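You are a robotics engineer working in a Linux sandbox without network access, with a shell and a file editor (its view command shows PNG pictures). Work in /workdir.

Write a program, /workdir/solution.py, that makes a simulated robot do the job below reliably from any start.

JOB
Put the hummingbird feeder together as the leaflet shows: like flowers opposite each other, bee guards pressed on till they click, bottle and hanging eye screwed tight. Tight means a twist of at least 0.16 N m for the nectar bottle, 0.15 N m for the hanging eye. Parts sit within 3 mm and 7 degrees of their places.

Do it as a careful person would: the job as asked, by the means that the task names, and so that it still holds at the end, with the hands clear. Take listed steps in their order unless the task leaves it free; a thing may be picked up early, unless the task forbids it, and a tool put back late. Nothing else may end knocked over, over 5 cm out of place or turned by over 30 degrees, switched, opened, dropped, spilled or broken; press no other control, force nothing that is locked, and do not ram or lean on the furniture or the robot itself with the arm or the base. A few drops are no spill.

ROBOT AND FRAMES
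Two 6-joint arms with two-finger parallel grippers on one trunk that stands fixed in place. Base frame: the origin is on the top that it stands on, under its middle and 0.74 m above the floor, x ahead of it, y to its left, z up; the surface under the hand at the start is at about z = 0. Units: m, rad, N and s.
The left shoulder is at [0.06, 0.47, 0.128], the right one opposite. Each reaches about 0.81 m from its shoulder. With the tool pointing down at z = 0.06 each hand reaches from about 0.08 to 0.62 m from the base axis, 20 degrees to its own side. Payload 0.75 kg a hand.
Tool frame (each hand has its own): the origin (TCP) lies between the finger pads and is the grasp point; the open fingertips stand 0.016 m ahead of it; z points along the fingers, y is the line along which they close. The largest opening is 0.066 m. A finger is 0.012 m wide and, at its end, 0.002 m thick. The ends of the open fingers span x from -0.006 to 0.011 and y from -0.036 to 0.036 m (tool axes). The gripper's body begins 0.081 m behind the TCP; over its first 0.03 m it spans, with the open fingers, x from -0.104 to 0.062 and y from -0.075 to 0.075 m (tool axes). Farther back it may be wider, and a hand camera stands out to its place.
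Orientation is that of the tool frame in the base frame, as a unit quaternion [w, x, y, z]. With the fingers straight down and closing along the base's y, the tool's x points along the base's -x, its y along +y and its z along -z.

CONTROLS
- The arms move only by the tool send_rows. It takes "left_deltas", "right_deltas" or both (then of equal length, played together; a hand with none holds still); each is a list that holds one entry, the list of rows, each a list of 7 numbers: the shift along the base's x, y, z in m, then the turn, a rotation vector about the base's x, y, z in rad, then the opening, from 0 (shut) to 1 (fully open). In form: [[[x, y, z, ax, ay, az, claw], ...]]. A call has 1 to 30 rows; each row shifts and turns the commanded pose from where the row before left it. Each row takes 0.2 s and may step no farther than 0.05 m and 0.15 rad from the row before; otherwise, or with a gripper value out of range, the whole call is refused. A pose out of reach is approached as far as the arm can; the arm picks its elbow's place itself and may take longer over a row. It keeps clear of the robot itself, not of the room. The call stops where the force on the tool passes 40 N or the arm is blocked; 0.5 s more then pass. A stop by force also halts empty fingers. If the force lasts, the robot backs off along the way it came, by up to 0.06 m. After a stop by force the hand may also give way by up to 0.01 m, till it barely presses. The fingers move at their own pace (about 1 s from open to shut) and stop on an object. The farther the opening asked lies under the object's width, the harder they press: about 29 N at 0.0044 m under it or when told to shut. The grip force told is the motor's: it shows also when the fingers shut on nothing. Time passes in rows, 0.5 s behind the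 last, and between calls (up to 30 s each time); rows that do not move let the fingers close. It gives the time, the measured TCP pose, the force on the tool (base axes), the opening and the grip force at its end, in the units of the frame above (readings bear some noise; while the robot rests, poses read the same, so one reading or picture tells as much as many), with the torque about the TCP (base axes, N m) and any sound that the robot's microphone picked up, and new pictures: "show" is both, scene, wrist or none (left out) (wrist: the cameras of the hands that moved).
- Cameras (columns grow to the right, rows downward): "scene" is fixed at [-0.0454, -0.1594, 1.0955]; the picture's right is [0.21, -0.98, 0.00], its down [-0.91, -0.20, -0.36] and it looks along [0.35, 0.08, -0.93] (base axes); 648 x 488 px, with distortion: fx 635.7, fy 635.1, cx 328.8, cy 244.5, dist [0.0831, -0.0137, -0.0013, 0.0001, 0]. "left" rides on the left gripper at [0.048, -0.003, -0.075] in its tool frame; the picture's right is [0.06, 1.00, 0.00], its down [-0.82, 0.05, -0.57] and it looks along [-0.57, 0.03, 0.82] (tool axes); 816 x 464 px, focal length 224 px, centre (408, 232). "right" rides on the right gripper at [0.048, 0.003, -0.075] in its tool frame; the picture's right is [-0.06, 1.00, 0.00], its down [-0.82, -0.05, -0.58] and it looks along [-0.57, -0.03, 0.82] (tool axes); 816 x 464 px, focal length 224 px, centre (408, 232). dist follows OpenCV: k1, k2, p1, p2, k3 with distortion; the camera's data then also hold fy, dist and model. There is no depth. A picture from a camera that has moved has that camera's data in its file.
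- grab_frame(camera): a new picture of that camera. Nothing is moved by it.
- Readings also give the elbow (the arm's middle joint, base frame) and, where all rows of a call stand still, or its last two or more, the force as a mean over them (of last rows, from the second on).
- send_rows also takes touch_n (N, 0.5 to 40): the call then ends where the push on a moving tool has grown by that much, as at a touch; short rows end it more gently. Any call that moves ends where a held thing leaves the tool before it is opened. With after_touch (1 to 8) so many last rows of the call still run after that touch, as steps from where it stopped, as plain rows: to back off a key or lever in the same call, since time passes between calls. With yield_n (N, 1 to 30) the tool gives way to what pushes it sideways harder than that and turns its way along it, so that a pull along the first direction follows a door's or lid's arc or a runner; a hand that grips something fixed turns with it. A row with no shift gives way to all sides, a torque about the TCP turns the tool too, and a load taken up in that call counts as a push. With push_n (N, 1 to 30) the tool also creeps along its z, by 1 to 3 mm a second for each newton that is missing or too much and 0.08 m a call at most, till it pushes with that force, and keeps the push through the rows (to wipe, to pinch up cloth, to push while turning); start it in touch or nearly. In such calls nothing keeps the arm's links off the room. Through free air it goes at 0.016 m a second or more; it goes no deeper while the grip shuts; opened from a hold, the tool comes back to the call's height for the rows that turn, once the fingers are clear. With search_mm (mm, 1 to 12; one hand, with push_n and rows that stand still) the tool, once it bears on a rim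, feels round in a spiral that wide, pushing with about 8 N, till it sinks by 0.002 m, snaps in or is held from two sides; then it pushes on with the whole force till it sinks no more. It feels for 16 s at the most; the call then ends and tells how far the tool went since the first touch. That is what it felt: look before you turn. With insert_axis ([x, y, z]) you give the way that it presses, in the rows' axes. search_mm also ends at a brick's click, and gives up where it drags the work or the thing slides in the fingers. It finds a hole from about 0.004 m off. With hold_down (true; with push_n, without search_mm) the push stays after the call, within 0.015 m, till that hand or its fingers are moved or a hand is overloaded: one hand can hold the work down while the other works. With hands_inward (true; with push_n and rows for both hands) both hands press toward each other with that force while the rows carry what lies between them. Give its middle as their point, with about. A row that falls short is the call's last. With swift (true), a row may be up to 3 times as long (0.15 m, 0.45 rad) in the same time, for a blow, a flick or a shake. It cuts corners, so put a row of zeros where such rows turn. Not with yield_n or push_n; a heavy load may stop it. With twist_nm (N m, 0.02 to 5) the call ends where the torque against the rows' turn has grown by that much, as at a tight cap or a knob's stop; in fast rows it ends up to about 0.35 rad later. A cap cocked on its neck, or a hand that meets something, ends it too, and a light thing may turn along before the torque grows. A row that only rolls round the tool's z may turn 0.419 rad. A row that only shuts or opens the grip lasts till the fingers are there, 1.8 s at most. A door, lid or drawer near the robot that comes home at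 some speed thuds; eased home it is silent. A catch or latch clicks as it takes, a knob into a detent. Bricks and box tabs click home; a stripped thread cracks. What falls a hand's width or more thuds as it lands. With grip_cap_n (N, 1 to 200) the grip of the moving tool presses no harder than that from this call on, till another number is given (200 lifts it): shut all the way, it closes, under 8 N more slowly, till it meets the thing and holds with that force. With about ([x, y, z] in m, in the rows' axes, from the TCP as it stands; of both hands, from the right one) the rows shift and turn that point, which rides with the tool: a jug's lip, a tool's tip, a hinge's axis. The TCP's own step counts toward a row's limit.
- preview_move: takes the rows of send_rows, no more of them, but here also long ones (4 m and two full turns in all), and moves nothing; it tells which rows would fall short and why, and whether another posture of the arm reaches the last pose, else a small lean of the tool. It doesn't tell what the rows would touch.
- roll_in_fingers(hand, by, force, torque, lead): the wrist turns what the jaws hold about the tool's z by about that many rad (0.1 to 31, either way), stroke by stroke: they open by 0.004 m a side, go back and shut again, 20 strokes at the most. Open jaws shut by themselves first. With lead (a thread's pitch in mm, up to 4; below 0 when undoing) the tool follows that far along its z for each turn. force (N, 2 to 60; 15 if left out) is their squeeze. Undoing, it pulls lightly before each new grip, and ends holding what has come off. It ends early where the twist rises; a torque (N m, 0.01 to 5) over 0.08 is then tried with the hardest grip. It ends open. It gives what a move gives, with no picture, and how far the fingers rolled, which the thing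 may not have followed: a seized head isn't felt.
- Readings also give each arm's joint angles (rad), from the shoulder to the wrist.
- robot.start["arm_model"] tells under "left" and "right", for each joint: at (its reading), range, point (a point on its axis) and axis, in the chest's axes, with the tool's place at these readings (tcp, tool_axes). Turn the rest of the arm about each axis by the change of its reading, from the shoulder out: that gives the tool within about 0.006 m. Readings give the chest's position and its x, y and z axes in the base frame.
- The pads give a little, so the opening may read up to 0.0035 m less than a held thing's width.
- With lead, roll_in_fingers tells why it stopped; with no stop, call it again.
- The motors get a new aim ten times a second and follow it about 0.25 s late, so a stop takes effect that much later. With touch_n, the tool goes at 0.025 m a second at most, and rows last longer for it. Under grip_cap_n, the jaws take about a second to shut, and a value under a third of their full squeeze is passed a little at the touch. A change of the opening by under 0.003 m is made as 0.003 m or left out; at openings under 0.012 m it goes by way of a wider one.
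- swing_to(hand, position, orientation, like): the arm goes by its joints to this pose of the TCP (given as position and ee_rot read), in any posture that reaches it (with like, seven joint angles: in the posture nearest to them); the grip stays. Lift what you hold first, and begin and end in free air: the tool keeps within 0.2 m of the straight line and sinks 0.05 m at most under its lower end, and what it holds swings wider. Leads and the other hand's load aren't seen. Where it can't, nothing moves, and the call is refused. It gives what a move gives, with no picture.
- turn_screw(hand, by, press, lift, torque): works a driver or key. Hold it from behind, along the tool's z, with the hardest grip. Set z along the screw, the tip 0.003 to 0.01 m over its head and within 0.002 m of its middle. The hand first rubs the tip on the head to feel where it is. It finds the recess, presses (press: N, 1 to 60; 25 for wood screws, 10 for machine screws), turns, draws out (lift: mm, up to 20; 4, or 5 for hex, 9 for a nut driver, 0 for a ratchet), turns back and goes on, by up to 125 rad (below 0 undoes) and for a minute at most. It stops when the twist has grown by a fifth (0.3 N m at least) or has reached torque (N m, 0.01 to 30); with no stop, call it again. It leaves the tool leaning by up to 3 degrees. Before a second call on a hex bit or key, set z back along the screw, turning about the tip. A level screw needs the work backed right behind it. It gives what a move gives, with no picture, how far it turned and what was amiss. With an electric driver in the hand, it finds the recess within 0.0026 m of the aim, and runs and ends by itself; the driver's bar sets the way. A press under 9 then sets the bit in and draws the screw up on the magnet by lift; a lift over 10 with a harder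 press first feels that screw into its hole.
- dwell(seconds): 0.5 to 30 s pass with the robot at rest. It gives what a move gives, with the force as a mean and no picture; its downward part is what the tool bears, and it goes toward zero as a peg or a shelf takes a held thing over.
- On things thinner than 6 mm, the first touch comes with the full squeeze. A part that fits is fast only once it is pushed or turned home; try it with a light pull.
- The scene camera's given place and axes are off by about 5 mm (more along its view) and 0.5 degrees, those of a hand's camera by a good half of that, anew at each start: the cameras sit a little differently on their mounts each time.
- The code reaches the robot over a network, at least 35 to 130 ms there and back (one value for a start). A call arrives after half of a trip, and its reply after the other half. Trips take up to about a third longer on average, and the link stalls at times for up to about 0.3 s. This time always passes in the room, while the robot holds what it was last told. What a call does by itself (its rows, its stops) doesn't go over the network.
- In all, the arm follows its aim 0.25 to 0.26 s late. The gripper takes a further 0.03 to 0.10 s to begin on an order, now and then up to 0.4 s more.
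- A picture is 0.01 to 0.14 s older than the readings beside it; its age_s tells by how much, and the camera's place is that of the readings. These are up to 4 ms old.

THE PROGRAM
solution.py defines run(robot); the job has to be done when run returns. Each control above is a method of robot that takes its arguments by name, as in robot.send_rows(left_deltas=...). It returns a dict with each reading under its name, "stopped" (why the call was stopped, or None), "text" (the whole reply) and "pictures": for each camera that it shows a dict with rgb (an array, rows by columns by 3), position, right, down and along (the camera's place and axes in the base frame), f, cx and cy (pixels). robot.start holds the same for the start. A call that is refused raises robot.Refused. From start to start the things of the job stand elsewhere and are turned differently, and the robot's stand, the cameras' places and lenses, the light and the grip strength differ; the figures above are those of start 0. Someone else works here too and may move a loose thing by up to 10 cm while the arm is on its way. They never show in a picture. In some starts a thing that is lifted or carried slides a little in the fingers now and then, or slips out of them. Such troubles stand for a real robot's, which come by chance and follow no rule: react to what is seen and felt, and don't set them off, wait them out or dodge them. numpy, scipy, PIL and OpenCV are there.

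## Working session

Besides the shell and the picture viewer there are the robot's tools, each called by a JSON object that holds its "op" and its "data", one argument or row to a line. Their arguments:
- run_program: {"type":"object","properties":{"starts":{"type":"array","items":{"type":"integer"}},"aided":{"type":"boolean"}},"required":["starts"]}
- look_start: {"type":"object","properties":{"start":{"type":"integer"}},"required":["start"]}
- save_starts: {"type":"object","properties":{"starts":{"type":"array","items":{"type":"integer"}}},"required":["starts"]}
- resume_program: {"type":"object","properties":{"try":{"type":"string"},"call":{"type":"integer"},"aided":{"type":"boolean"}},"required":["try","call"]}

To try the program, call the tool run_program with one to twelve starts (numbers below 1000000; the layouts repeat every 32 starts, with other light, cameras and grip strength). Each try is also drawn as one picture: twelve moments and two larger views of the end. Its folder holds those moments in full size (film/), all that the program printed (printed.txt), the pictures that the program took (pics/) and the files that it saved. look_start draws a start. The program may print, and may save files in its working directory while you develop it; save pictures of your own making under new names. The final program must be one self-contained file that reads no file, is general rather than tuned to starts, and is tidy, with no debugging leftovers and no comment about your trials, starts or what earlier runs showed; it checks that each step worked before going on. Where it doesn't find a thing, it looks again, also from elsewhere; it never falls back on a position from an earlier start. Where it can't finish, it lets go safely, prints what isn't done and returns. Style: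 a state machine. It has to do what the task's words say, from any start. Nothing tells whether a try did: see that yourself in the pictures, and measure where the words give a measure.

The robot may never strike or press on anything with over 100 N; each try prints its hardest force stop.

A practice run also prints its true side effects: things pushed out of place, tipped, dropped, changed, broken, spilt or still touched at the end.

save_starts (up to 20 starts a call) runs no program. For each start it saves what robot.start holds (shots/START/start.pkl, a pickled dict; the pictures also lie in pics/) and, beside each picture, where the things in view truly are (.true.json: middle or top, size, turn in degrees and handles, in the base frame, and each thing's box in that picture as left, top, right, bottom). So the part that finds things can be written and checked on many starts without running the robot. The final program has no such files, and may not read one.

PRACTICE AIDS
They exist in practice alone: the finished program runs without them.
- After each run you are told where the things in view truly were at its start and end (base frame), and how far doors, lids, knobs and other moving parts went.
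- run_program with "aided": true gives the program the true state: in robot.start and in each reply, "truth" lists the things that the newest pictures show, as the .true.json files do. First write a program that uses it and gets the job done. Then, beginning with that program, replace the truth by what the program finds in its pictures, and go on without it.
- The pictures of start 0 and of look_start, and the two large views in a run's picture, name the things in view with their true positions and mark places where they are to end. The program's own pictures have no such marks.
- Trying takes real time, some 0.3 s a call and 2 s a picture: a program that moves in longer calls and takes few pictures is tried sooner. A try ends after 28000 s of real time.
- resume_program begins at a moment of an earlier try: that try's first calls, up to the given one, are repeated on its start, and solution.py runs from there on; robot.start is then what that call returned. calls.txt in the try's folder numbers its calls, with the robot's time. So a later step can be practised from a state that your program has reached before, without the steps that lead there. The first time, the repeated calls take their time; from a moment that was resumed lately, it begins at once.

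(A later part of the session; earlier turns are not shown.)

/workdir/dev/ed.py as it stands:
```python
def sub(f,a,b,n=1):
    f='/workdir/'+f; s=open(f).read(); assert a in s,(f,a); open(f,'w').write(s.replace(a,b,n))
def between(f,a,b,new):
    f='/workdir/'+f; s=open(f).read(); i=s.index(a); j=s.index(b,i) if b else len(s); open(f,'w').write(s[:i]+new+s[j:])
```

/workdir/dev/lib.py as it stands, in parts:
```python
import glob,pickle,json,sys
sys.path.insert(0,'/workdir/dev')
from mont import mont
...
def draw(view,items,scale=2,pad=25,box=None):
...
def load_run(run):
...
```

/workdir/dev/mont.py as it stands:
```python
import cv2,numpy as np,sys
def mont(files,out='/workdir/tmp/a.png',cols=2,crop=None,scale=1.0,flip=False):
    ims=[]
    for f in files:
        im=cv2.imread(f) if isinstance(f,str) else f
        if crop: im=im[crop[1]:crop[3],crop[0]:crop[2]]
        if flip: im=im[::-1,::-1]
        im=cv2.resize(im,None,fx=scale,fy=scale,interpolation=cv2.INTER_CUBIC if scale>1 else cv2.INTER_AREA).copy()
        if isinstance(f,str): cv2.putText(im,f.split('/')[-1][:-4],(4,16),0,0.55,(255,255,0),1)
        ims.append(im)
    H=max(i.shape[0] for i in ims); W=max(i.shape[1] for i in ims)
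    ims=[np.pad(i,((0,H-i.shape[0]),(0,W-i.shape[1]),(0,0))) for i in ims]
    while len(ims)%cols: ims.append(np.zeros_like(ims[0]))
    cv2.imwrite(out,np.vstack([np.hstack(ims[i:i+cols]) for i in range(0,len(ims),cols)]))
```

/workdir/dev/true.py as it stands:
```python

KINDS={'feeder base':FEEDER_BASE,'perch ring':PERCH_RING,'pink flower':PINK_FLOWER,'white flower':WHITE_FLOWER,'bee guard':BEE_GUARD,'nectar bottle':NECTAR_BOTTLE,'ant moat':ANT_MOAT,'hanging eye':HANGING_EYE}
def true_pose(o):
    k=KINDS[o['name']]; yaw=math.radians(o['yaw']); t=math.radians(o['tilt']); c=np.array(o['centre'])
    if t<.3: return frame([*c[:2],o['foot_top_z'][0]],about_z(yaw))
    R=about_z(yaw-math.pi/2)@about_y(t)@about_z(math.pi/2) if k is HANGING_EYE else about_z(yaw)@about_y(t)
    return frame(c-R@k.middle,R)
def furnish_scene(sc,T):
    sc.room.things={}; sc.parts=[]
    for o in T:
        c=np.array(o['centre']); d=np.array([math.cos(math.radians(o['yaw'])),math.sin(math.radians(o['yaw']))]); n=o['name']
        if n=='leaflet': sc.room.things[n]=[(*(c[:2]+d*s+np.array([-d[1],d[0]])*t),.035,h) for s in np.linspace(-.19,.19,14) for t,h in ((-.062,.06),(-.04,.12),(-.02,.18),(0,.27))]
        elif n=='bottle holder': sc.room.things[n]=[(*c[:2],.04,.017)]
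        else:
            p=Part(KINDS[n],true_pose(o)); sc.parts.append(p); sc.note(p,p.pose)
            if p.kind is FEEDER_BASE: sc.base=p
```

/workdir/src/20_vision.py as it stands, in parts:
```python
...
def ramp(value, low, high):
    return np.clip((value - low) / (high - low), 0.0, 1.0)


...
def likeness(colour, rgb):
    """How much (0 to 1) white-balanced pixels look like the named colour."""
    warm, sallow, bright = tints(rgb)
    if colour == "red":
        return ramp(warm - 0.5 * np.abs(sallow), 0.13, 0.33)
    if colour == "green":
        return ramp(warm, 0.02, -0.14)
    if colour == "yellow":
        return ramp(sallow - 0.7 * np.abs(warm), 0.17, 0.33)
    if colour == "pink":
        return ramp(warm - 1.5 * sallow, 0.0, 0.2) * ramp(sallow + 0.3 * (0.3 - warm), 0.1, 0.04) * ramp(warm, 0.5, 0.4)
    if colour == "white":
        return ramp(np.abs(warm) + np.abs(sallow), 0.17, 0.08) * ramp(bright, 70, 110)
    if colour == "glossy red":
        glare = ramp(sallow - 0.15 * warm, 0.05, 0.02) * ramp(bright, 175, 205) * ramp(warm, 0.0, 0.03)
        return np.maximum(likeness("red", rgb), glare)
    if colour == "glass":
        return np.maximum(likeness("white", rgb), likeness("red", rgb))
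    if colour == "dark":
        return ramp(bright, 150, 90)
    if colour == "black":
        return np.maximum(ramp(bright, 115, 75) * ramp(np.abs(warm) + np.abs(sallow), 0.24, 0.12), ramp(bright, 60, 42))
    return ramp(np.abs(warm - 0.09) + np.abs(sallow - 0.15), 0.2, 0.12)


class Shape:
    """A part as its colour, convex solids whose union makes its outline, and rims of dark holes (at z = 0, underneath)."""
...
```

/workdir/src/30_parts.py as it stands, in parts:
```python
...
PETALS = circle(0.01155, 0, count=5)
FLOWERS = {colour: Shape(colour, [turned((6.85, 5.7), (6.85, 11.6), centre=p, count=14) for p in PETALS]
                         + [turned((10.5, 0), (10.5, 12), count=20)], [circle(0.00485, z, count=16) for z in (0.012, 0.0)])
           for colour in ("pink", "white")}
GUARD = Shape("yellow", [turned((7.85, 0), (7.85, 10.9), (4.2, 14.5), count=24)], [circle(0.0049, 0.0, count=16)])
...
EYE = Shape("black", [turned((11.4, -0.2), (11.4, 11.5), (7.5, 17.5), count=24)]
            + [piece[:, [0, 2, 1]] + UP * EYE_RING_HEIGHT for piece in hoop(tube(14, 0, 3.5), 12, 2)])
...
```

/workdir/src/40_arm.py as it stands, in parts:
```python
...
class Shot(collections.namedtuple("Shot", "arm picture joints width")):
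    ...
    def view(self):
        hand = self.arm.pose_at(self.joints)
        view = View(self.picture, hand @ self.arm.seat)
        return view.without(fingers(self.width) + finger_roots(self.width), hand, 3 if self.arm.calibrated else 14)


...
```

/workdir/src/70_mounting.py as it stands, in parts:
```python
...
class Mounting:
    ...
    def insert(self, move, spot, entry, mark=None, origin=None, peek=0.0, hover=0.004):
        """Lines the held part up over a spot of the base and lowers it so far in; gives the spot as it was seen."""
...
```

```bash
cd /workdir; cat dev/sv2.py; cat > tmp/p.py <<'E'
import sys; sys.path.insert(0,'/workdir/dev')
from ed import *
sub('src/20_vision.py','''        return ramp(warm - 1.5 * sallow, 0.0, 0.2) * ramp(sallow + 0.3 * (0.3 - warm), 0.1, 0.04) * ramp(warm, 0.5, 0.4)
''','''        return ramp(sallow, 0.02, -0.04) * ramp(warm, 0.55, 0.42) * ramp(warm, 0.05, 0.15)
    if colour == "ivory":
        return ramp(np.abs(sallow), 0.115, 0.06) * ramp(np.abs(warm - 0.06), 0.25, 0.12) * ramp(bright, 70, 110)
''')
sub('src/30_parts.py','''FLOWERS = {colour: Shape(colour, [turned''','''FLOWERS = {name: Shape(colour, [turned''')
sub('src/30_parts.py','''for colour in ("pink", "white")}''','''for name, colour in (("pink", "pink"), ("white", "ivory"))}''')
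E
cp -r src tmp/src_025; ls runs | wc -l
```

```text
from lib import *
import time
for run in sys.argv[1:]:
    sc,d,shot=load_run(run); ns=sorted(d['SHOTS']); T={}
    first=[n for n in ns[:14] if d['SHOTS'][n]['side']=='left'][:6]+[n for n in ns[:12] if d['SHOTS'][n]['side']=='right'][:6]
    for n in first:
        for o in d['SHOTS'][n]['truth'] or []: T[(o['name'],round(o['centre'][0],2),round(o['centre'][1],2))]=o
    b=[o for o in T.values() if o['name']=='feeder base'][0]; sc.note(sc.base,true_pose(b))
    sc.survey([shot(n).view() for n in first]); out=[]
    for p in sc.parts:
        e=min(norm(p.place-o['centre'][:2]) for o in T.values() if KINDS.get(o['name']) is p.kind)
        if e>.008: out.append((p.kind.name,round(e*1000),p.upright))
    h=[o for o in T.values() if o['name']=='bottle holder'][0]
    print(run,'missing',sc.missing(*LOOSE_KINDS),out,'holder',round(norm(np.array(sc.room.things['holder'][0][:2])-h['centre'][:2])*1000),[p.upright for p in sc.loose(NECTAR_BOTTLE,BEE_GUARD)],flush=True)
80
```

```bash
cd /workdir/dev; export OMP_NUM_THREADS=1; python3 ../tmp/p.py; R=($(ls ../runs | grep -E "^02[345]_")); echo ${#R[@]}; (timeout 550 python3 sv2.py ${R[@]:0:13} > ../tmp/s1.txt 2>&1 &) ; timeout 550 python3 sv2.py ${R[@]:13} > ../tmp/s2.txt 2>&1; sleep 10; cat ../tmp/s1.txt ../tmp/s2.txt | cut -c1-110
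```

```text
26
023_start32 missing 0 [('ant moat', 10, np.True_), ('white flower', 8, np.True_)] holder 5 [np.False_, np.True
023_start37 missing 0 [] holder 2 [np.False_, np.True_, np.True_, np.True_, np.True_]
023_start42 missing 0 [] holder 7 [np.False_, np.True_, np.True_, np.True_, np.True_]
023_start49 missing 0 [('perch ring', 18, np.True_), ('bottle', 24, np.False_), ('ant moat', 16, np.True_), ('
024_start1 missing 0 [('perch ring', 10, np.True_), ('ant moat', 11, np.True_), ('pink flower', 11, np.True_),
024_start11 missing 0 [('ant moat', 9, np.True_), ('pink flower', 11, np.True_), ('white flower', 10, np.True_
024_start12 missing 0 [] holder 2 [np.False_, np.True_, np.True_, np.True_, np.True_]
024_start14 missing 0 [('bottle', 11, np.False_), ('ant moat', 8, np.True_), ('pink flower', 9, np.True_), ('b
024_start2 missing 0 [('perch ring', 11, np.True_), ('bottle', 15, np.False_), ('pink flower', 10, np.True_), 
024_start4 missing 0 [('pink flower', 9, np.True_)] holder 5 [np.False_, np.True_, np.True_, np.True_, np.True
024_start5 missing 0 [] holder 2 [np.False_, np.True_, np.True_, np.True_, np.True_]
024_start6 missing 0 [] holder 2 [np.False_, np.True_, np.True_, np.True_, np.True_]
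024_start8 missing 0 [] holder 5 [np.False_, np.True_, np.True_, np.True_, np.True_]
024_start9 missing 0 [('perch ring', 9, np.True_), ('bee guard', 9, np.True_), ('bee guard', 10, np.True_), ('
025_start1 missing 0 [('bee guard', 8, np.True_)] holder 4 [np.False_, np.True_, np.True_, np.True_, np.True_]
025_start15 missing 0 [] holder 1 [np.False_, np.True_, np.True_, np.True_, np.True_]
025_start16 missing 0 [('hanging eye', 10, np.False_)] holder 5 [np.False_, np.True_, np.True_, np.True_, np.T
025_start18 missing 1 [] holder 1 [np.False_, np.True_, np.True_, np.True_, np.True_]
025_start19 missing 0 [('pink flower', 9, np.True_), ('white flower', 12, np.True_), ('bee guard', 10, np.True
025_start2 missing 0 [] holder 5 [np.False_, np.True_, np.True_, np.True_, np.True_]
025_start20 missing 0 [] holder 2 [np.False_, np.True_, np.True_, np.True_, np.True_]
025_start21 missing 0 [] holder 6 [np.False_, np.True_, np.True_, np.True_, np.True_]
025_start23 missing 0 [('perch ring', 11, np.True_), ('pink flower', 10, np.True_), ('white flower', 9, np.Tru
025_start24 missing 0 [] holder 4 [np.False_, np.True_, np.True_, np.True_, np.True_]
025_start25 missing 0 [('bottle', 9, np.False_), ('pink flower', 12, np.True_), ('white flower', 11, np.True_)
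025_start9 missing 0 [('perch ring', 9, np.True_), ('bottle', 10, np.False_), ('white flower', 8, np.True_), (
```

```bash
cd /workdir/dev; export OMP_NUM_THREADS=1; cat ../tmp/s1.txt ../tmp/s2.txt | grep -oE "^[0-9_a-z]+|'[a-z ]+', [0-9]{2,3}, np.[A-Za-z]+|flower', [0-9]+, np.False" | grep -vE ", 1[0-7]," | tr '\n' ' '; echo; grep survey ../runs/025_start18/log.txt | head -3; grep -n "not where" -B7 ../runs/025_start25/log.txt | head -30 | cut -c1-200; sed -n 1,100p ../src/50_calibration.py
```

```text
023_start32 023_start37 023_start42 023_start49 'perch ring', 18, np.True 'bottle', 24, np.False 'pink flower', 20, np.True 'pink flower', 19, np.True 'white flower', 18, np.True 'bee guard', 23, np.True 'bee guard', 23, np.True 'hanging eye', 19, np.False 024_start1 'pink flower', 24, np.True 'bee guard', 27, np.True 024_start11 024_start12 024_start14 024_start2 'white flower', 18, np.True 'white flower', 19, np.True 'hanging eye', 26, np.False 024_start4 024_start5 024_start6 024_start8 024_start9 025_start1 025_start15 025_start16 025_start18 025_start19 025_start2 025_start20 025_start21 025_start23 025_start24 025_start25 025_start9 
#65 survey bas(290 24) per(241 341) bot(109 -165 lying) ant(456 -240) pin(439 -20) pin(83 -128) whi(363 146) whi(285 -268) bee(338 -223) bee(249 -107) bee(359 -394) bee(99 27)
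#74 survey bas(291 22) per(241 341) bot(109 -165 lying) ant(459 -238) pin(435 -24) pin(82 -127) whi(363 146) whi(285 -268) bee(339 -224) bee(249 -107) bee(99 27) bee(359 -394) han(168 -99)
#512 survey bas(494 -409) han(172 -101 lying)
160-#194      fit pink 0.76/131 [0.  0.1 0.4] [  1.4  -0.4 -23.3]
161-#194      fit pink 0.76/128 [-0.1 -0.2  0.1] [ 0.1  1.  23.3]
162-#194   ON pink flower T(171 -155 z34 yaw78 tilt0) T(131 -120 z0 yaw-177 tilt0)
163-#194 TAKE pink flower right score 3.0 [396.1 110.2] -> [103.  -83.9  55. ] tilts 24 24
164-#196      fit pink 0.12/91 [ 0.8  1.4 -0. ] [-0.   0.   8.7]
165-#196      fit pink 0.18/89 [ 9.  -2.3 -0. ] [ 0.  -0.  18.6]
166-#196      fit pink 0.23/93 [ 6.3 -5.4  0.2] [-0.  -0.  22.9]
167:#196 TROUBLE the pink flower is not where it was
168-#225 survey bas(138 -119) bot(472 -355 lying) ant(141 -341) pin(396 110) bee(244 -24) bee(351 -169) bee(401 -282) bee(271 -432) han(366 11 lying)
169-#225 TAKE pink flower right score 2.4 [396.2 110.4] -> [100.3 -83.6  55. ] tilts 24 24
170-#227      fit pink 0.11/91 [1.2 1.3 0. ] [-0.  -0.   7.8]
171-#227      fit pink 0.11/93 [ 5.6 -3.6  0.1] [-0.   0.   6.4]
172-#227      fit pink 0.21/95 [ 6.7 -5.8  0. ] [-0.  -0.  22.1]
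173:#227 TROUBLE the pink flower is not where it was
174-#256 survey bas(138 -117) bot(472 -356 lying) ant(141 -340) pin(396 110) bee(351 -170) bee(247 -24) bee(400 -282) bee(272 -433) han(367 10 lying)
175-#256 TAKE pink flower right score 1.8 [396.  110.8] -> [101.  -82.2  55. ] tilts 24 24
176-#258      fit pink 0.11/92 [1.1 1.7 0. ] [ 0.  -0.   7.2]
177-#258      fit pink 0.09/90 [ 5.7 -3.5  0. ] [-0.   0.   5.5]
178-#258      fit pink 0.22/96 [ 7.2 -5.8 -0. ] [-0.   0.  21.3]
179:#258 TROUBLE the pink flower is not where it was
180-#287 survey bas(137 -119) bot(471 -355 lying) ant(141 -341) pin(396 110) bee(245 -24) bee(400 -282) bee(351 -169) bee(272 -432) han(366 11 lying)
181-#287 TAKE pink flower right score 0.9 [396.6 110.5] -> [ 99.7 -84.1  55. ] tilts 24 24
182-#289      fit pink 0.12/90 [1.2 1.5 0. ] [-0.  -0.   7.7]
183-#289      fit pink 0.14/90 [ 6.4 -4.3 -0. ] [-0.   0.   2.5]
184-#289      fit pink 0.21/92 [ 6.8 -6.1  0. ] [-0.  -0.  23.8]
185:#289 TROUBLE the pink flower is not where it was
186-#318 survey bas(138 -118) bot(470 -357 lying) ant(140 -341) pin(396 110) bee(400 -282) bee(350 -169) bee(245 -24) bee(272 -433) han(366 11 lying)
187-#318 TAKE pink flower right score 0.5 [396.4 110.5] -> [100.9 -82.9  55. ] tilts 24 24
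188-#320      fit pink 0.13/92 [-0.   2.6 -0. ] [-0. -0. 12.]
189-#320      fit pink 0.11/91 [-0.6  1.5  0. ] [-0.  -0.   7.5]


# -------------------------------------------------------------- calibration

Solution = collections.namedtuple("Solution", "errors cost agreeing base")


class Calibration:
    """Finds an arm's joint zeros and its camera's seat from pictures of the base and of the fingers."""

    DOUBT = np.array([0.04] * 6 + [0.003] * 3 + [0.006] * 3)

    def __init__(self, arm):
        self.arm, self.seat = arm, arm.seat
        self.sightings, self.pictures, self.tips = [], [], None
        self.errors = np.zeros(12)

    def stations(self, base, chance, count):
        """Poses of the hand that show the base, with the joints as different as may be."""
        arm, poses = self.arm, []
        for _ in range(4000):
            yaw = heading(base[:3, 3] - arm.shoulder) + chance.uniform(-2.8, 2.8)
            axes = turn([*chance.uniform(-0.65, 0.65, 2), 0.0]) @ hand_axes(yaw)
            aside = about_z(yaw)[:, 0] * chance.uniform(0.02, 0.05)
            pose = frame(base[:3, 3] + UP * 0.04 - axes[:, 2] * chance.uniform(0.09, 0.16) + aside, axes)
            if len(poses) < 80 and arm.ease(pose) > 0.15 and arm.room.gap(arm.outline(pose)) > 0.03:
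                poses.append(pose)
        if len(poses) < count:
            raise Trouble(f"the {arm.side} arm cannot get near the base")
        joints = np.array([arm.joints_for(pose) for pose in poses]) * [1, 2, 2, 1.5, 1.5, 0.5]
        return [poses[k] for k in sorted(spread(joints, count), key=lambda k: joints[k, 5])]

    def add(self, view, found):
        weight = np.linalg.cholesky(np.linalg.inv(found.spread + np.diag([0.0003 ** 2] * 3 + [0.003 ** 2] * 3))).T
        self.sightings.append((self.arm.joints, inverse(view.camera) @ found.pose, weight))
        self.pictures.append(view.rgb)
        self.last_view = view

    def measure_fingers(self):
        """The fingers stay put in all pictures while the table behind them changes."""
        view = copy.copy(self.last_view)
        view.rgb, view.camera = np.mean(self.pictures, axis=0), self.seat
        view.hidden = np.zeros_like(view.hidden)
        view = view.without(finger_roots(self.arm.width), np.eye(4), 8)
        found = fit(view, Shape("dark", fingers(self.arm.width)), np.eye(4), [0.003] * 3 + [1e-5] * 3, (14, 10, 6, 4, 2, 2))
        if found.good(0.5):
            self.tips = -found.pose[:3, 3], np.linalg.cholesky(np.linalg.inv(found.spread[:3, :3] + np.eye(3) * 0.0005 ** 2)).T

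    def seat_with(self, errors):
        return frame(self.seat[:3, 3] + errors[6:9], turn(errors[9:12]) @ self.seat[:3, :3])

    def seen_at(self, errors, sighting):
        return self.arm.forward(sighting[0] + errors[:6]) @ self.seat_with(errors) @ sighting[1]

    def attempt(self, groups):
        """The best errors if the base stood still during each group of sightings."""
        def misses(x):
            result = [x[:12] / self.DOUBT]
            if self.tips:
                result.append(self.tips[1] @ (x[6:9] + np.cross(x[9:12], [0, 0, 0.008] - self.seat[:3, 3]) - self.tips[0]))
            for group, place in zip(groups, x[12:].reshape(-1, 3)):
                for sighting in group:
                    off = inverse(on_table(*place)) @ self.seen_at(x, sighting)
                    result.append(sighting[2] @ np.r_[off[:3, 3], wrap_spin(off[:3, :3], 4)])
            return np.concatenate(result)

        firsts = [self.seen_at(self.errors, group[0]) for group in groups]
        start = np.concatenate([self.errors] + [[*pose[:2, 3], heading(pose[:3, 0])] for pose in firsts])
        best = least_squares(misses, start, x_scale=np.r_[self.DOUBT, [0.01] * 3 * len(groups)], loss="cauchy", f_scale=3)
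        misfits = np.mean(best.fun[-6 * len(self.sightings):].reshape(-1, 6) ** 2, axis=1)
        return Solution(best.x[:12], best.cost, int(np.sum(misfits < 7)), on_table(*best.x[-3:]))

    def solve(self):
        """Updates the arm with the best solution, which allows for the base having been moved once."""
        seen = self.sightings
        best = self.attempt([seen])
        if best.agreeing < len(seen):
            splits = [self.attempt([seen[:k], seen[k:]]) for k in range(2, len(seen) - 1)]
            best = min([best] + splits, key=lambda option: option.cost)
        self.errors = best.errors
        self.arm.zero, self.arm.seat = self.errors[:6], self.seat_with(self.errors)
        return best


def reconcile(places):
    """Turns both arms' waist zeros so that they agree on the base, given where each has it; gives its pose."""
    def swung(arm, angle):
        return frame(arm.shoulder, about_z(angle)) @ frame(-arm.shoulder) @ places[arm]

    def misses(angles):
        return np.r_[(swung(arms[0], angles[0]) - swung(arms[1], angles[1]))[:2, 3] / 0.001, angles / 0.04]

    arms = list(places)
    angles = least_squares(misses, np.zeros(2), x_scale=0.01).x
    for arm, angle in zip(arms, angles):
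        arm.zero[0] += arm.sense * angle
    return swung(arms[1], angles[1])
```

```bash
cd /workdir/runs; for r in 024_start14 024_start2 025_start15 025_start18 025_start2 025_start19 025_start1 024_start8 025_start23; do echo == $r; grep -E -B4 "(eye|moat|ring|flower) is not where it was" $r/log.txt | cut -c1-150 | head -12; done
```

```text
== 024_start14
#475      fit black 0.25/144 [ 0.3  0.2 -2.6] [-0.2 -0.5  0.1]
#476     down 1 [ -2.3   3.6 -18.7] short 0.1 3.3
#476   let go [212.  -58.6   1. ] [ 0.1 -6.3  3.3]
#479      fit black 0.23/157 [ 2.4  1.2 -1.3] [-0.  -0.   1.5]
#479 TROUBLE the hanging eye is not where it was
== 024_start2
#633      fit green 0.88/153 [ 1.8 -0.1  0.2] [-0.8  0.3  0.6]
#633   ON ant moat T(377 -406 z156 yaw17 tilt0) T(376 -406 z0 yaw-91 tilt0)
#633 TAKE hanging eye left score 3.1 [373.   47.2] -> [ 320.  -118.3    1. ] tilts 34 66
#636      fit black 0.07/134 [-3.8 -0.8 -0. ] [ 0. -0. -5.]
#636 TROUBLE the hanging eye is not where it was
#665 survey bas(378 -394) han(373 45 lying)
#665 TAKE hanging eye left score 3.0 [373.6  45.6] -> [ 335.  -133.3    1. ] tilts 34 66
#668      fit black 0.05/130 [-3.8 -0.3  0. ] [0.  0.  1.1]
#668 TROUBLE the hanging eye is not where it was
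--
#710      fit black 0.29/146 [ 0.3 -1.2 -1.3] [-0.4  0.4  0. ]
#711     down 1 [-4.3 -8.  -2.5] short 14.8 10.9
== 025_start15
#587      fit black 0.67/150 [ 0.4  0.1 -1.5] [-0.1 -0.5 -0.5]
#588     down 1 [-3.  -4.9 -1.3] short 7.2 3.5
#588   let go [241.3 -76.1  21.3] [-1.7 10.3  3.5]
#591      fit black 0.21/145 [  3.9 -13.9   0. ] [-0.  -0.  16.1]
#591 TROUBLE the hanging eye is not where it was
== 025_start18
#478   seen [ 175.8 -105.2] T(173 -103 z-10 yaw-1 tilt104)
#480      fit black 0.42/81 [-1.2  1.9  0.1] [ -0.   -0.  -14.7]
#480   seen [ 174.6 -103.4] T(173 -103 z-10 yaw-1 tilt104)
#482      fit black 0.27/92 [-1.2 -0.7  0.1] [-0.  -0.   4.7]
#482 TROUBLE the hanging eye is not where it was
== 025_start2
#459 TAKE ant moat right score 2.6 [ 142.3 -336.4] -> [ 468.3 -390.5  175. ] tilts 0 0
#461      fit green 1.00/123 [ 5.6 -3.1 -1.4] [-0.   0.  -2.1]
#461   seen [ 147.9 -339.6] T(155 -343 z0 yaw-67 tilt0)
#463      fit green 0.00/156 [0. 0. 0.] [0. 0. 0.]
#463 TROUBLE the ant moat is not where it was
== 025_start19
#67      fit green 0.81/867 [ 0.  -0.   0.1] [ 0.   0.2 -0. ]
#67   seen [278.6 260.6] T(283 261 z0 yaw-101 tilt0)
#69      fit green 0.00/917 [4.6 0.  0. ] [0.  0.  1.8]
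#69      fit green 0.01/926 [ 1.1 -0.  -0. ] [0.  0.  0.8]
#69 TROUBLE the perch ring is not where it was
== 025_start1
#104      fit green 0.85/962 [ 0. -0. -0.] [-0.   0.2  0. ]
#104   seen [281.7 300.8] T(283 298 z0 yaw16 tilt0)
#106      fit green 0.02/867 [ 1.  -5.4 -0.1] [ 0.  -0.  -3.2]
#106      fit green 0.02/856 [-0.5  0.3  0. ] [-0.   0.   0.3]
#106 TROUBLE the perch ring is not where it was
== 024_start8
#145   seen [ 352.9 -286.6] T(347 -288 z0 yaw-69 tilt0)
#147      fit pink 0.00/124 [0. 0. 0.] [0. 0. 0.]
#147      fit pink 0.00/124 [0. 0. 0.] [0. 0. 0.]
#147      fit pink 0.00/120 [0. 0. 0.] [0. 0. 0.]
#147 TROUBLE the pink flower is not where it was
== 025_start23
#222   let go [ 345.6 -203.1   29.6] [ -3.9 -11.8   5.6]
#225      fit white 0.30/92 [ 20.  -19.5   1.2] [-0. -0. -0.]
#225      fit white 0.25/119 [-10.7  15.3  -1.3] [  0.1   0.  -25. ]
#225      fit white 0.23/73 [ 8.3 -9.5  0.3] [ 0.   0.  -5.1]
#225 TROUBLE the white flower is not where it was
```

```bash
cd /workdir/runs; for r in 024_* 025_*; do echo "== $r"; awk '/TAKE hanging/{p=1} p' $r/log.txt | grep -E "TAKE|held|down|let go|TROUBLE|fit black|seen" | awk '/TAKE/{if(s)print s; s=$1" "$5" "$(NF-1)">"$NF; st=0} /fit black/{split($4,a,"/"); s=s" "a[1]} /held/{s=s" |H"} /down/{s=s" short"$(NF-1)} /TROUBLE/{s=s" TR"} /seen/{if($0~/tilt/){match($0,/tilt[0-9]+/); s=s"("substr($0,RSTART+4,RLENGTH-4)")"}} END{print s}' | cut -c1-190 | head -5; done
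```

```text
== 024_start1
#188 right 39>65 0.81(104) 0.91(104) 0.89 |H 0.77 short0.7 0.88(0)
#204 score 12>12(0)(0) |H short0.8(0)
#223 right 0>0(0)(0) |H short-0.1 short0.2
#243 right 0>0(0)(0) |H short1.0 short1.0
#264 right 0>0(0)(0) |H short-0.5 short-1.2
== 024_start11
#485 right 29>63 0.84(104) 0.97(104) 0.97 |H 0.87 short-0.5 0.94(0)
#501 right 0>0 0.55(0) 0.65(0) 0.76(0) 0.48 0.23 0.59 0.11 0.47 0.15 0.00 0.18 0.00 |H 0.90 short0.4 0.65 0.60
== 024_start12
#424 right 39>65 0.93(104) 0.87(104) 0.97 |H 0.88 short0.9 0.85(0)
#442 right 0>0 0.62(0) 0.69(0) 0.52 0.20 0.59 0.18 0.40 0.23 0.00 0.12 0.00 |H 0.83 short-0.6 0.79 0.64
== 024_start14
#447 right 26>26 0.67(104) 0.76(104) 0.89 |H 0.94 short0.8 0.88(104)
#463 right 40>61 0.65(104) 0.70(104) 0.97 |H 0.52 0.45 0.51 0.30 0.45 0.11 0.33 0.08 0.25 short0.1 0.23 TR
#509 right 0>0 0.70(0) 0.70(0) 0.71(0) 0.00 0.00 0.63 0.00 0.79 0.10 0.00 0.16 0.00 |H 0.79 TR 0.85 short-1.9
#558 right 0>0 0.79(0) 0.65(0) 0.68(0) 0.28 0.00 0.45 0.00 0.28 0.10 0.00 0.11 0.00 |H 1.00 short-0.1 1.00 0.73
== 024_start2
#633 left 34>66 0.07 TR
#665 left 34>66 0.05 TR
#697 left 39>65 0.63(104) 0.77(104) 0.72 |H 0.44 0.35 0.42 0.31 0.41 0.26 0.28 0.09 0.29 short14.8 0.07 TR
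#744 right 39>65 0.69(104) 0.68(104) 0.89 |H 0.56 0.53 0.50 0.47 0.51 0.27 0.37 0.18 0.32 short13.9 0.10 TR
#790 right 19>69 0.51(104) 0.66(104) 0.85 |H 0.58 0.49 0.50 0.31 0.40 0.23 0.33 0.21 0.38 short-0.5 0.59(0)
== 024_start4
#609 right 49>47 0.65(104) 0.51(104) 0.37 0.37 0.22 0.28 0.17 0.32 0.18 0.18 0.15 |H 0.58 0.49 0.45 0.29 0.15 0.26 0.18 0.11 0.13 short-1.0 0.47(0)
#626 right 0>0 0.70(0) 0.67(0) 0.41 0.23 0.69 0.22 0.23 0.21 0.00 0.11 0.00 |H 0.60 TR 0.64 short0.2
#673 right 0>0 0.76(0) 0.66(0) 0.22 0.20 0.38 0.11 0.00 0.13 0.00 0.13 0.00 |H 0.83 short-1.8 0.81 0.62
== 024_start5
#491 left 19>69 0.78(104) 0.84(104) TR
#533 left 19>69 0.92(104) 0.82(104) 0.85 |H 0.69 short-1.6 0.64(0)
#552 right 0>0 0.72(0) 0.78(0) 0.59 0.12 0.27 0.14 0.00 0.14 0.00 0.07 0.00 |H 0.93 short1.1 0.80 0.56
== 024_start6
#427 left 16>16 0.61(104) 0.63(104) 0.64(104) 0.94 |H 0.83 short-0.2 0.66(104)
#446 right 39>65 0.65(104) 0.81(104) 0.85 |H 0.56 0.49 0.56 0.40 0.54 0.16 0.33 0.09 0.31 short-0.4 0.41(0)
#464 right 0>0 0.64(0) 0.67(0) 0.34 0.21 0.51 0.18 0.43 0.17 0.00 0.13 0.00 |H 0.97 short-1.2 0.72 0.63
== 024_start8
#522 right 14>14 0.82(104) 0.90(104) 0.96 |H 0.98 short-1.3 0.94(104)
#539 right 39>65 0.94(104) 0.96(104) 0.95 |H 0.85 short-0.5 0.85(0)
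#554 right 0>0 0.70(0) 0.78(0) 0.49 0.25 0.68 0.22 0.47 0.24 0.00 0.13 0.00 |H 0.93 short-2.2 0.80 0.67
== 024_start9

== 025_start1
#84 right 16>16 0.83(104) 0.87(104) 0.93 |H 0.94 short-0.4 0.82(104)
#101 left 0>0(0) TR
#136 left 0>0(0)(0) |H
#158 score 0>0(0)(0) |H short0.8(0)
#175 right 0>0(0)(0) |H short-0.2 short1.3
== 025_start15
#571 left 36>36 0.77(104) 0.82(104) 0.85 |H 0.67 short7.2 0.21 TR
#621 right 39>65 0.97(104) 0.96(104) 0.99 |H 0.91 short0.7 0.95(0)
#636 right 0>0 0.82(0) 0.70(0) 0.67 |H 0.82 short-1.5 0.89 0.55
== 025_start16
#497 right 39>65 0.82(104) 0.94(104) 0.99 |H 0.96 short-0.2 0.89(0)
#516 right 0>0 0.64(0) 0.67(0) 0.44 0.23 0.65 0.21 0.69 0.23 0.00 0.13 0.00 |H 0.41 0.74 0.41 0.89 0.00 0.13 0.00 0.03 0.00 TR 0.55 0.27 0.66 0.23 0.00 0.26 0.00 0.02 0.00 short-0.8
#563 right 0>0 0.57(0) 0.69(0) 0.69(0) 0.66 |H 0.89 short5.9 0.92 0.76 short0.5 0.62 0.75
== 025_start18
#476 right 0>0 0.44(104) 0.42(104) 0.27 TR
#512 right 49>47 0.89(104) 0.86(104) 0.92 |H 0.80 short-2.9 0.39(0)
#528 right 0>0 0.75(0) 0.76(0) 0.47 0.18 0.49 0.15 0.00 0.18 0.00 0.11 0.00 |H 0.76 short-0.2 0.82 0.54
== 025_start19
#457 right 39>65 0.98(104) 0.98(104) 0.98 |H 0.94 short0.1 0.91(0)
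#474 right 0>0 0.85(0) 0.77(0) 0.58 0.28 0.65 0.07 0.78 0.07 0.00 0.03 0.00 |H 0.54 0.98 0.82 0.97 0.00 0.55 0.00 0.04 0.00 TR 0.90 short0.1
#523 right 0>0 0.90(0) 0.83(0) 0.72 |H 0.98 short-0.5 0.79 0.61
== 025_start2
#514 left 39>65 0.60(104) 0.86(104) 0.88 |H 0.76 short0.0 0.77(0)
#530 right 0>0 0.67(0) 0.79(0) 0.35 0.16 0.42 0.10 0.68 0.15 0.00 0.14 0.00 |H 0.35 0.62 0.00 0.57 0.00 0.19 0.00 0.33 0.00 TR 0.52 0.22 0.64 0.15 0.69 0.11 0.00 0.08 0.00 short0.2
#582 right 0>0 0.70(0) 0.76(0) 0.50 0.22 0.60 0.15 0.43 0.17 0.00 0.12 0.00 |H 0.89 short-0.1 0.89 0.39 0.45
== 025_start20
#471 left 24>64 0.93(104) 0.96(104) 0.98 |H 0.93 short0.6 0.90(0)
#488 right 0>0 0.79(0) 0.77(0) 0.66 |H 0.88 short-0.1 0.90 TR 0.35(51) 0.27 TR 0.26 TR 0.07 TR 0.36(51) 0.23 TR 0.15 TR 0.15 TR
== 025_start21
#65 right 39>49 0.89(104) 0.83(104) 0.84 |H 0.43 0.37 0.37 0.13 0.23 0.09 0.19 0.16 0.18 short-0.3 0.67(0)
#82 left 0>0(0)(0) |H |H |H TR short-1.1
#131 left 0>0(0)(0) |H
#151 score 0>0(0)(0) |H short0.9(0)
#171 right 12>12(0)(0) |H short-5.7 short-0.8
== 025_start23
#627 right 19>69 0.95(104) 0.98(104) 0.97 |H 0.80 short0.3 0.89(0)
#642 right 0>0 0.81(0) 0.90(0) 0.93 |H 0.79 short-1.5 0.55 0.36 0.29 0.31 0.27 0.07 0.00 0.07 0.00 0.61
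== 025_start24

== 025_start25

== 025_start9
#531 left 49>43 0.76(104) 0.80(104) 0.85 |H 0.81 short1.0 0.47(0)
#548 right 0>0 0.87(0) 0.92(0) 0.57 0.22 0.34 0.16 0.00 0.08 0.00 0.09 0.00 |H 0.89 short0.1 0.86 0.65
```

```bash
cd /workdir/dev; export OMP_NUM_THREADS=1; cat > ev.py <<'E'
# ev.py run:n ... crops with first black fit
from lib import *
ims=[];cache={}
for a in sys.argv[1:]:
    run,n=a.split(':'); n=int(n); run=run.replace('_','_start')
    if run not in cache: cache[run]=load_run(run)
    sc,d,shot=cache[run]; n=min(k for k in d['SHOTS'] if k>=n); v=shot(n).view()
    F=[f for f in d['FITS'] if f[0]==n and f[1]=='black']
    im=draw(v,[(EYE,F[0][3])],2,box=(310,90,510,290))
    T=[o for o in d['SHOTS'][n]['truth'] or [] if o['name']=='hanging eye']
    cv2.putText(im,'%s:%d %.2f t%s'%(a.split(':')[0],n,F[0][4],T[0]['tilt'] if T else '?'),(3,16),0,.55,(255,255,0),2); ims.append(im)
mont(ims,cols=4)
E
python3 ev.py 024_14:470 024_14:475 024_2:705 024_2:710 024_6:454 024_6:458 025_15:587 025_18:482 025_16:524 025_16:527 025_2:538 025_2:541
```

```text
(no output)
```

View /workdir/tmp/a.png

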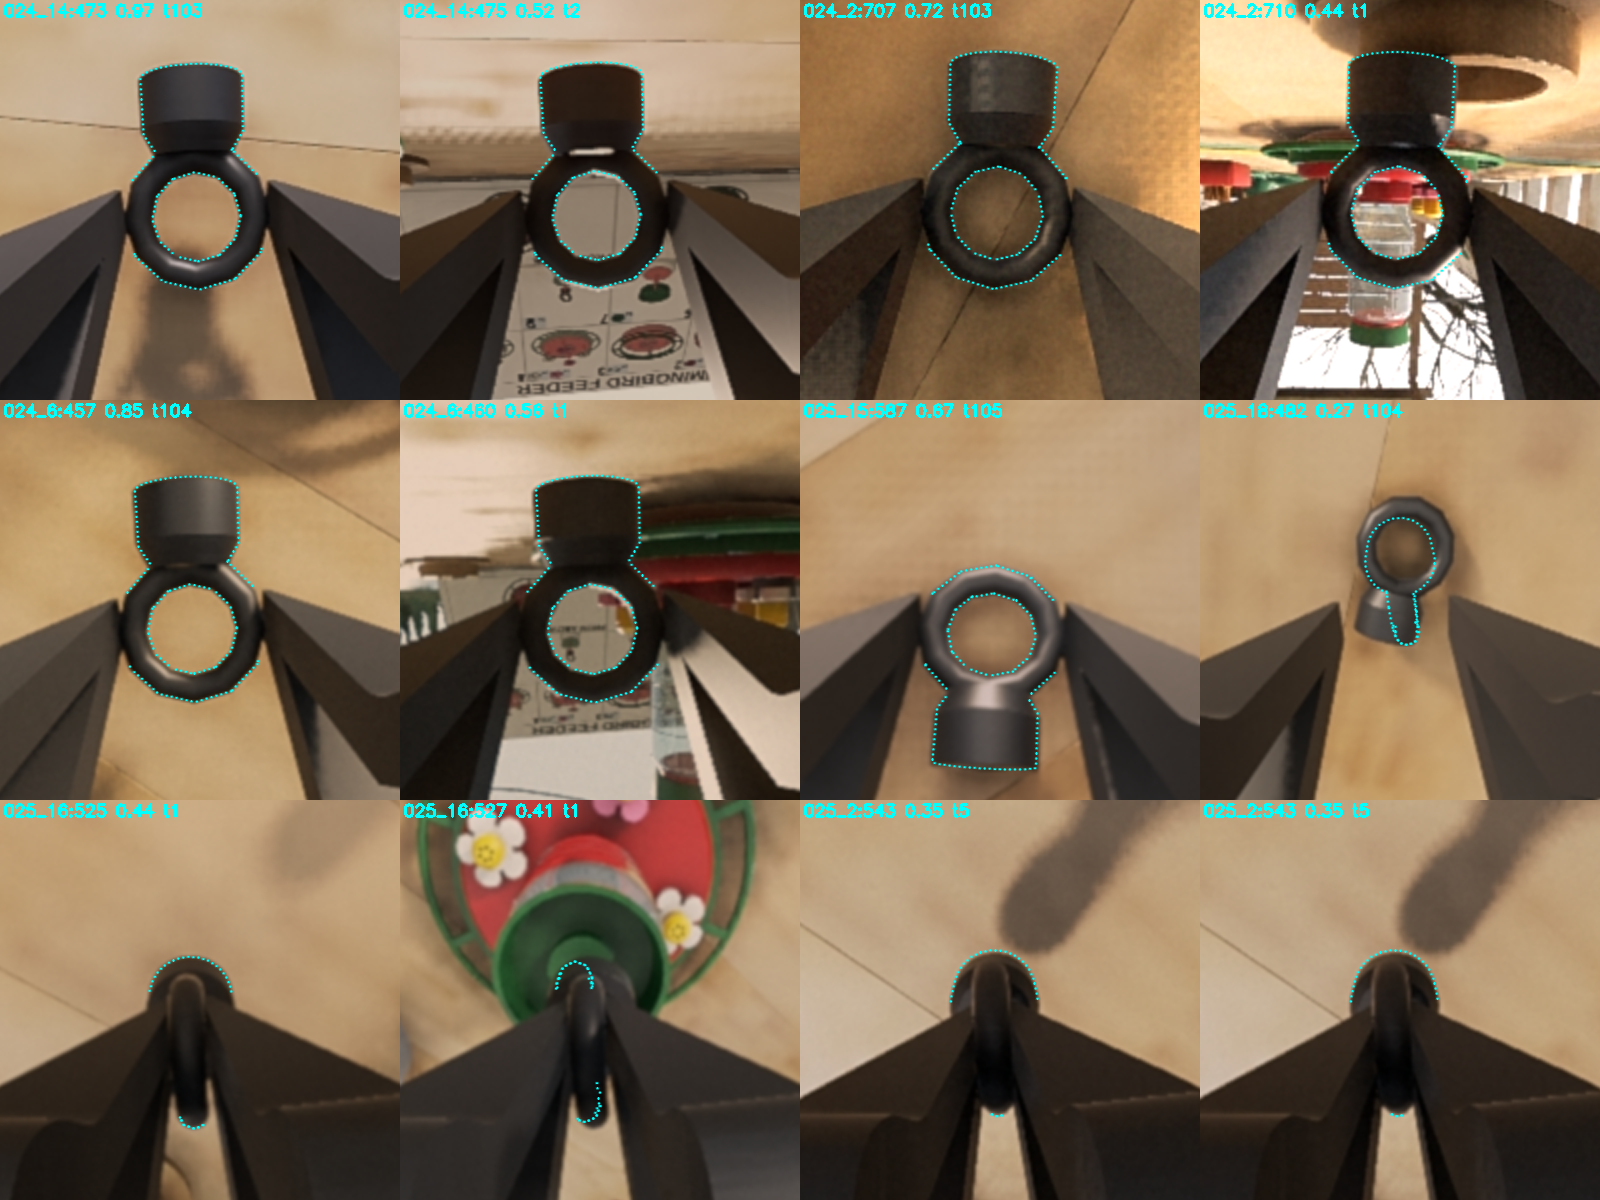

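```bash
cd /workdir/runs; for r in 025_start20 025_start15 025_start16 025_start18 025_start2 025_start9 025_start23 024_start5; do echo "== $r"; awk '/TAKE hanging.*175/{p=1} p' $r/log.txt | grep -E "  in |bear" | head -7 | grep -v "bear 0" | cut -c1-130; done
```

```text
== 025_start20
#504   in [ 1.1  0.6 -3.2] [9.3 1.4 7.4]
#505     bear 9 [ 466.  -405.4  211.5] roll -2.56 lag 0.003 [11.7  0.8 16.8] -0.02 0.0039
#507     bear 9 [ 465.3 -400.6  211.3] roll 2.69 lag 0.011 [ 8.4  3.4 12.5] 0.07 0.0036
== 025_start15
#650   in [-0.1  0.5 -4.5] [10.2  4.   5.3]
#651     bear 9 [ 467.  -306.5  209.4] roll -2.55 lag -0.000 [ 8.9  4.9 19. ] -0.03 0.0053
#653     bear 9 [ 466.1 -305.2  208.4] roll 2.70 lag 0.005 [ 3.6  1.7 13. ] 0.07 0.0053
#658     bear 9 [ 465.5 -305.1  208.8] roll -0.44 lag 0.002 [ 0.3  0.9 11.1] -0.05 0.0031
#659     bear 9 [ 464.3 -307.3  208.3] roll 2.69 lag 0.008 [ 3.1  1.4 16.2] 0.09 0.0031
== 025_start16
#590   in [-1.7  0.8 -5.1] [ 1.9  9.6 11.3]
#591     bear 9 [218.6 -60.1 210.5] roll -1.93 lag -0.002 [-0.3 -0.3  9.8] -0.03 0.0032
#593     bear 9 [216.  -59.6 209.7] roll 2.69 lag 0.014 [-0.3 -2.5 11.7] 0.05 0.0029
#598     bear 9 [219.8 -59.8 210.3] roll -0.46 lag 0.002 [ 2.1  3.7 14.1] -0.08 0.0059
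#599     bear 9 [218.2 -57.9 209.3] roll 2.69 lag 0.011 [ 3.7  7.8 15.1] 0.04 0.006
== 025_start18
#545   in [-0.2 -0.2 -3.2] [11.   1.1  5.6]
#546     bear 9 [ 492.1 -408.6  210.5] roll -1.72 lag -0.004 [ 4.  -0.9  5.7] -0.01 0.004
#548     bear 9 [ 491.3 -408.5  208.5] roll 2.69 lag 0.012 [-4.7 -1.4  6.9] 0.07 0.0036
#553     bear 9 [ 491.4 -409.   212.9] roll -0.46 lag 0.001 [-12.5  -2.5   4.5] 0.01 0.0058
#554     bear 9 [ 492.7 -407.8  212. ] roll 2.69 lag 0.007 [ 1.   0.  10.7] 0.06 0.0058
== 025_start2
#599   in [ 0.1 -0.3 -3.1] [12.2  2.7 11.2]
#600     bear 9 [ 469.2 -391.3  213.3] roll -2.46 lag -0.002 [11.   1.5 19.6] 0.01 0.004
#602     bear 9 [ 467.4 -390.9  208.4] roll 2.69 lag 0.008 [-4.  -0.8  4.5] 0.07 0.0038
#607     bear 9 [ 469.  -390.7  211.5] roll -0.45 lag -0.001 [-2.9  0.6  6.7] -0.01 0.0051
#608     bear 9 [ 468.6 -391.2  209.7] roll 2.69 lag 0.013 [ 2.2  0.5 10.6] 0.05 0.0044
== 025_start9
#565   in [-0.7  0.5 -2.9] [ 4.8 14.3 13.4]
#566     bear 9 [218.7 -59.3 211.6] roll -2.48 lag -0.000 [ 1.6 -2.2 10.3] 0.04 0.0039
#568     bear 9 [218.4 -59.5 210.1] roll 2.69 lag 0.012 [ 0.7 -1.6 10.7] 0.01 0.0038
#573     bear 9 [219.3 -59.3 211.5] roll -0.45 lag -0.000 [-1.5 -8.5  9.1] 0.0 0.0041
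#574     bear 9 [219.2 -59.  210.3] roll 2.69 lag 0.007 [ 2.9  2.3 16.6] 0.1 0.0041
== 025_start23
#658   in [-1.2  0.  -4.5] [ 3.9 10.2  5.3]
#659     bear 9 [155.8 -59.1 210.7] roll -2.39 lag -0.004 [ 2.2  5.4 15.6] 0.02 0.0037
#661     bear 9 [157.9 -60.6 209.3] roll 2.69 lag 0.005 [ 1.  -0.2 14.6] 0.06 0.0033
#666     bear 9 [155.3 -59.  209.1] roll -0.44 lag 0.001 [ 1.5  4.9 15.8] 0.01 0.0033
#667     bear 9 [156.  -61.2 208.4] roll 2.69 lag 0.005 [ 0.5 -1.4 15. ] 0.02 0.0033
== 024_start5
#575   in [ 0.8 -0.3 -1.9] [ 6.4  1.5 10.8]
#576     bear 9 [ 461.6 -402.1  213.5] roll -2.51 lag 0.002 [-12.9  -0.3   5.2] -0.07 0.0039
#578     bear 9 [ 463.3 -406.2  212.7] roll 2.69 lag 0.015 [-2.4 -1.5  8.9] 0.0 0.0037
#583     bear 9 [ 463.3 -403.7  214.3] roll -0.46 lag -0.000 [-7.1 -0.8  3.1] -0.04 0.0055
#584     bear 9 [ 463.7 -404.5  213.3] roll 2.69 lag 0.009 [-2.5 -0.4  6.7] 0.01 0.0055
```

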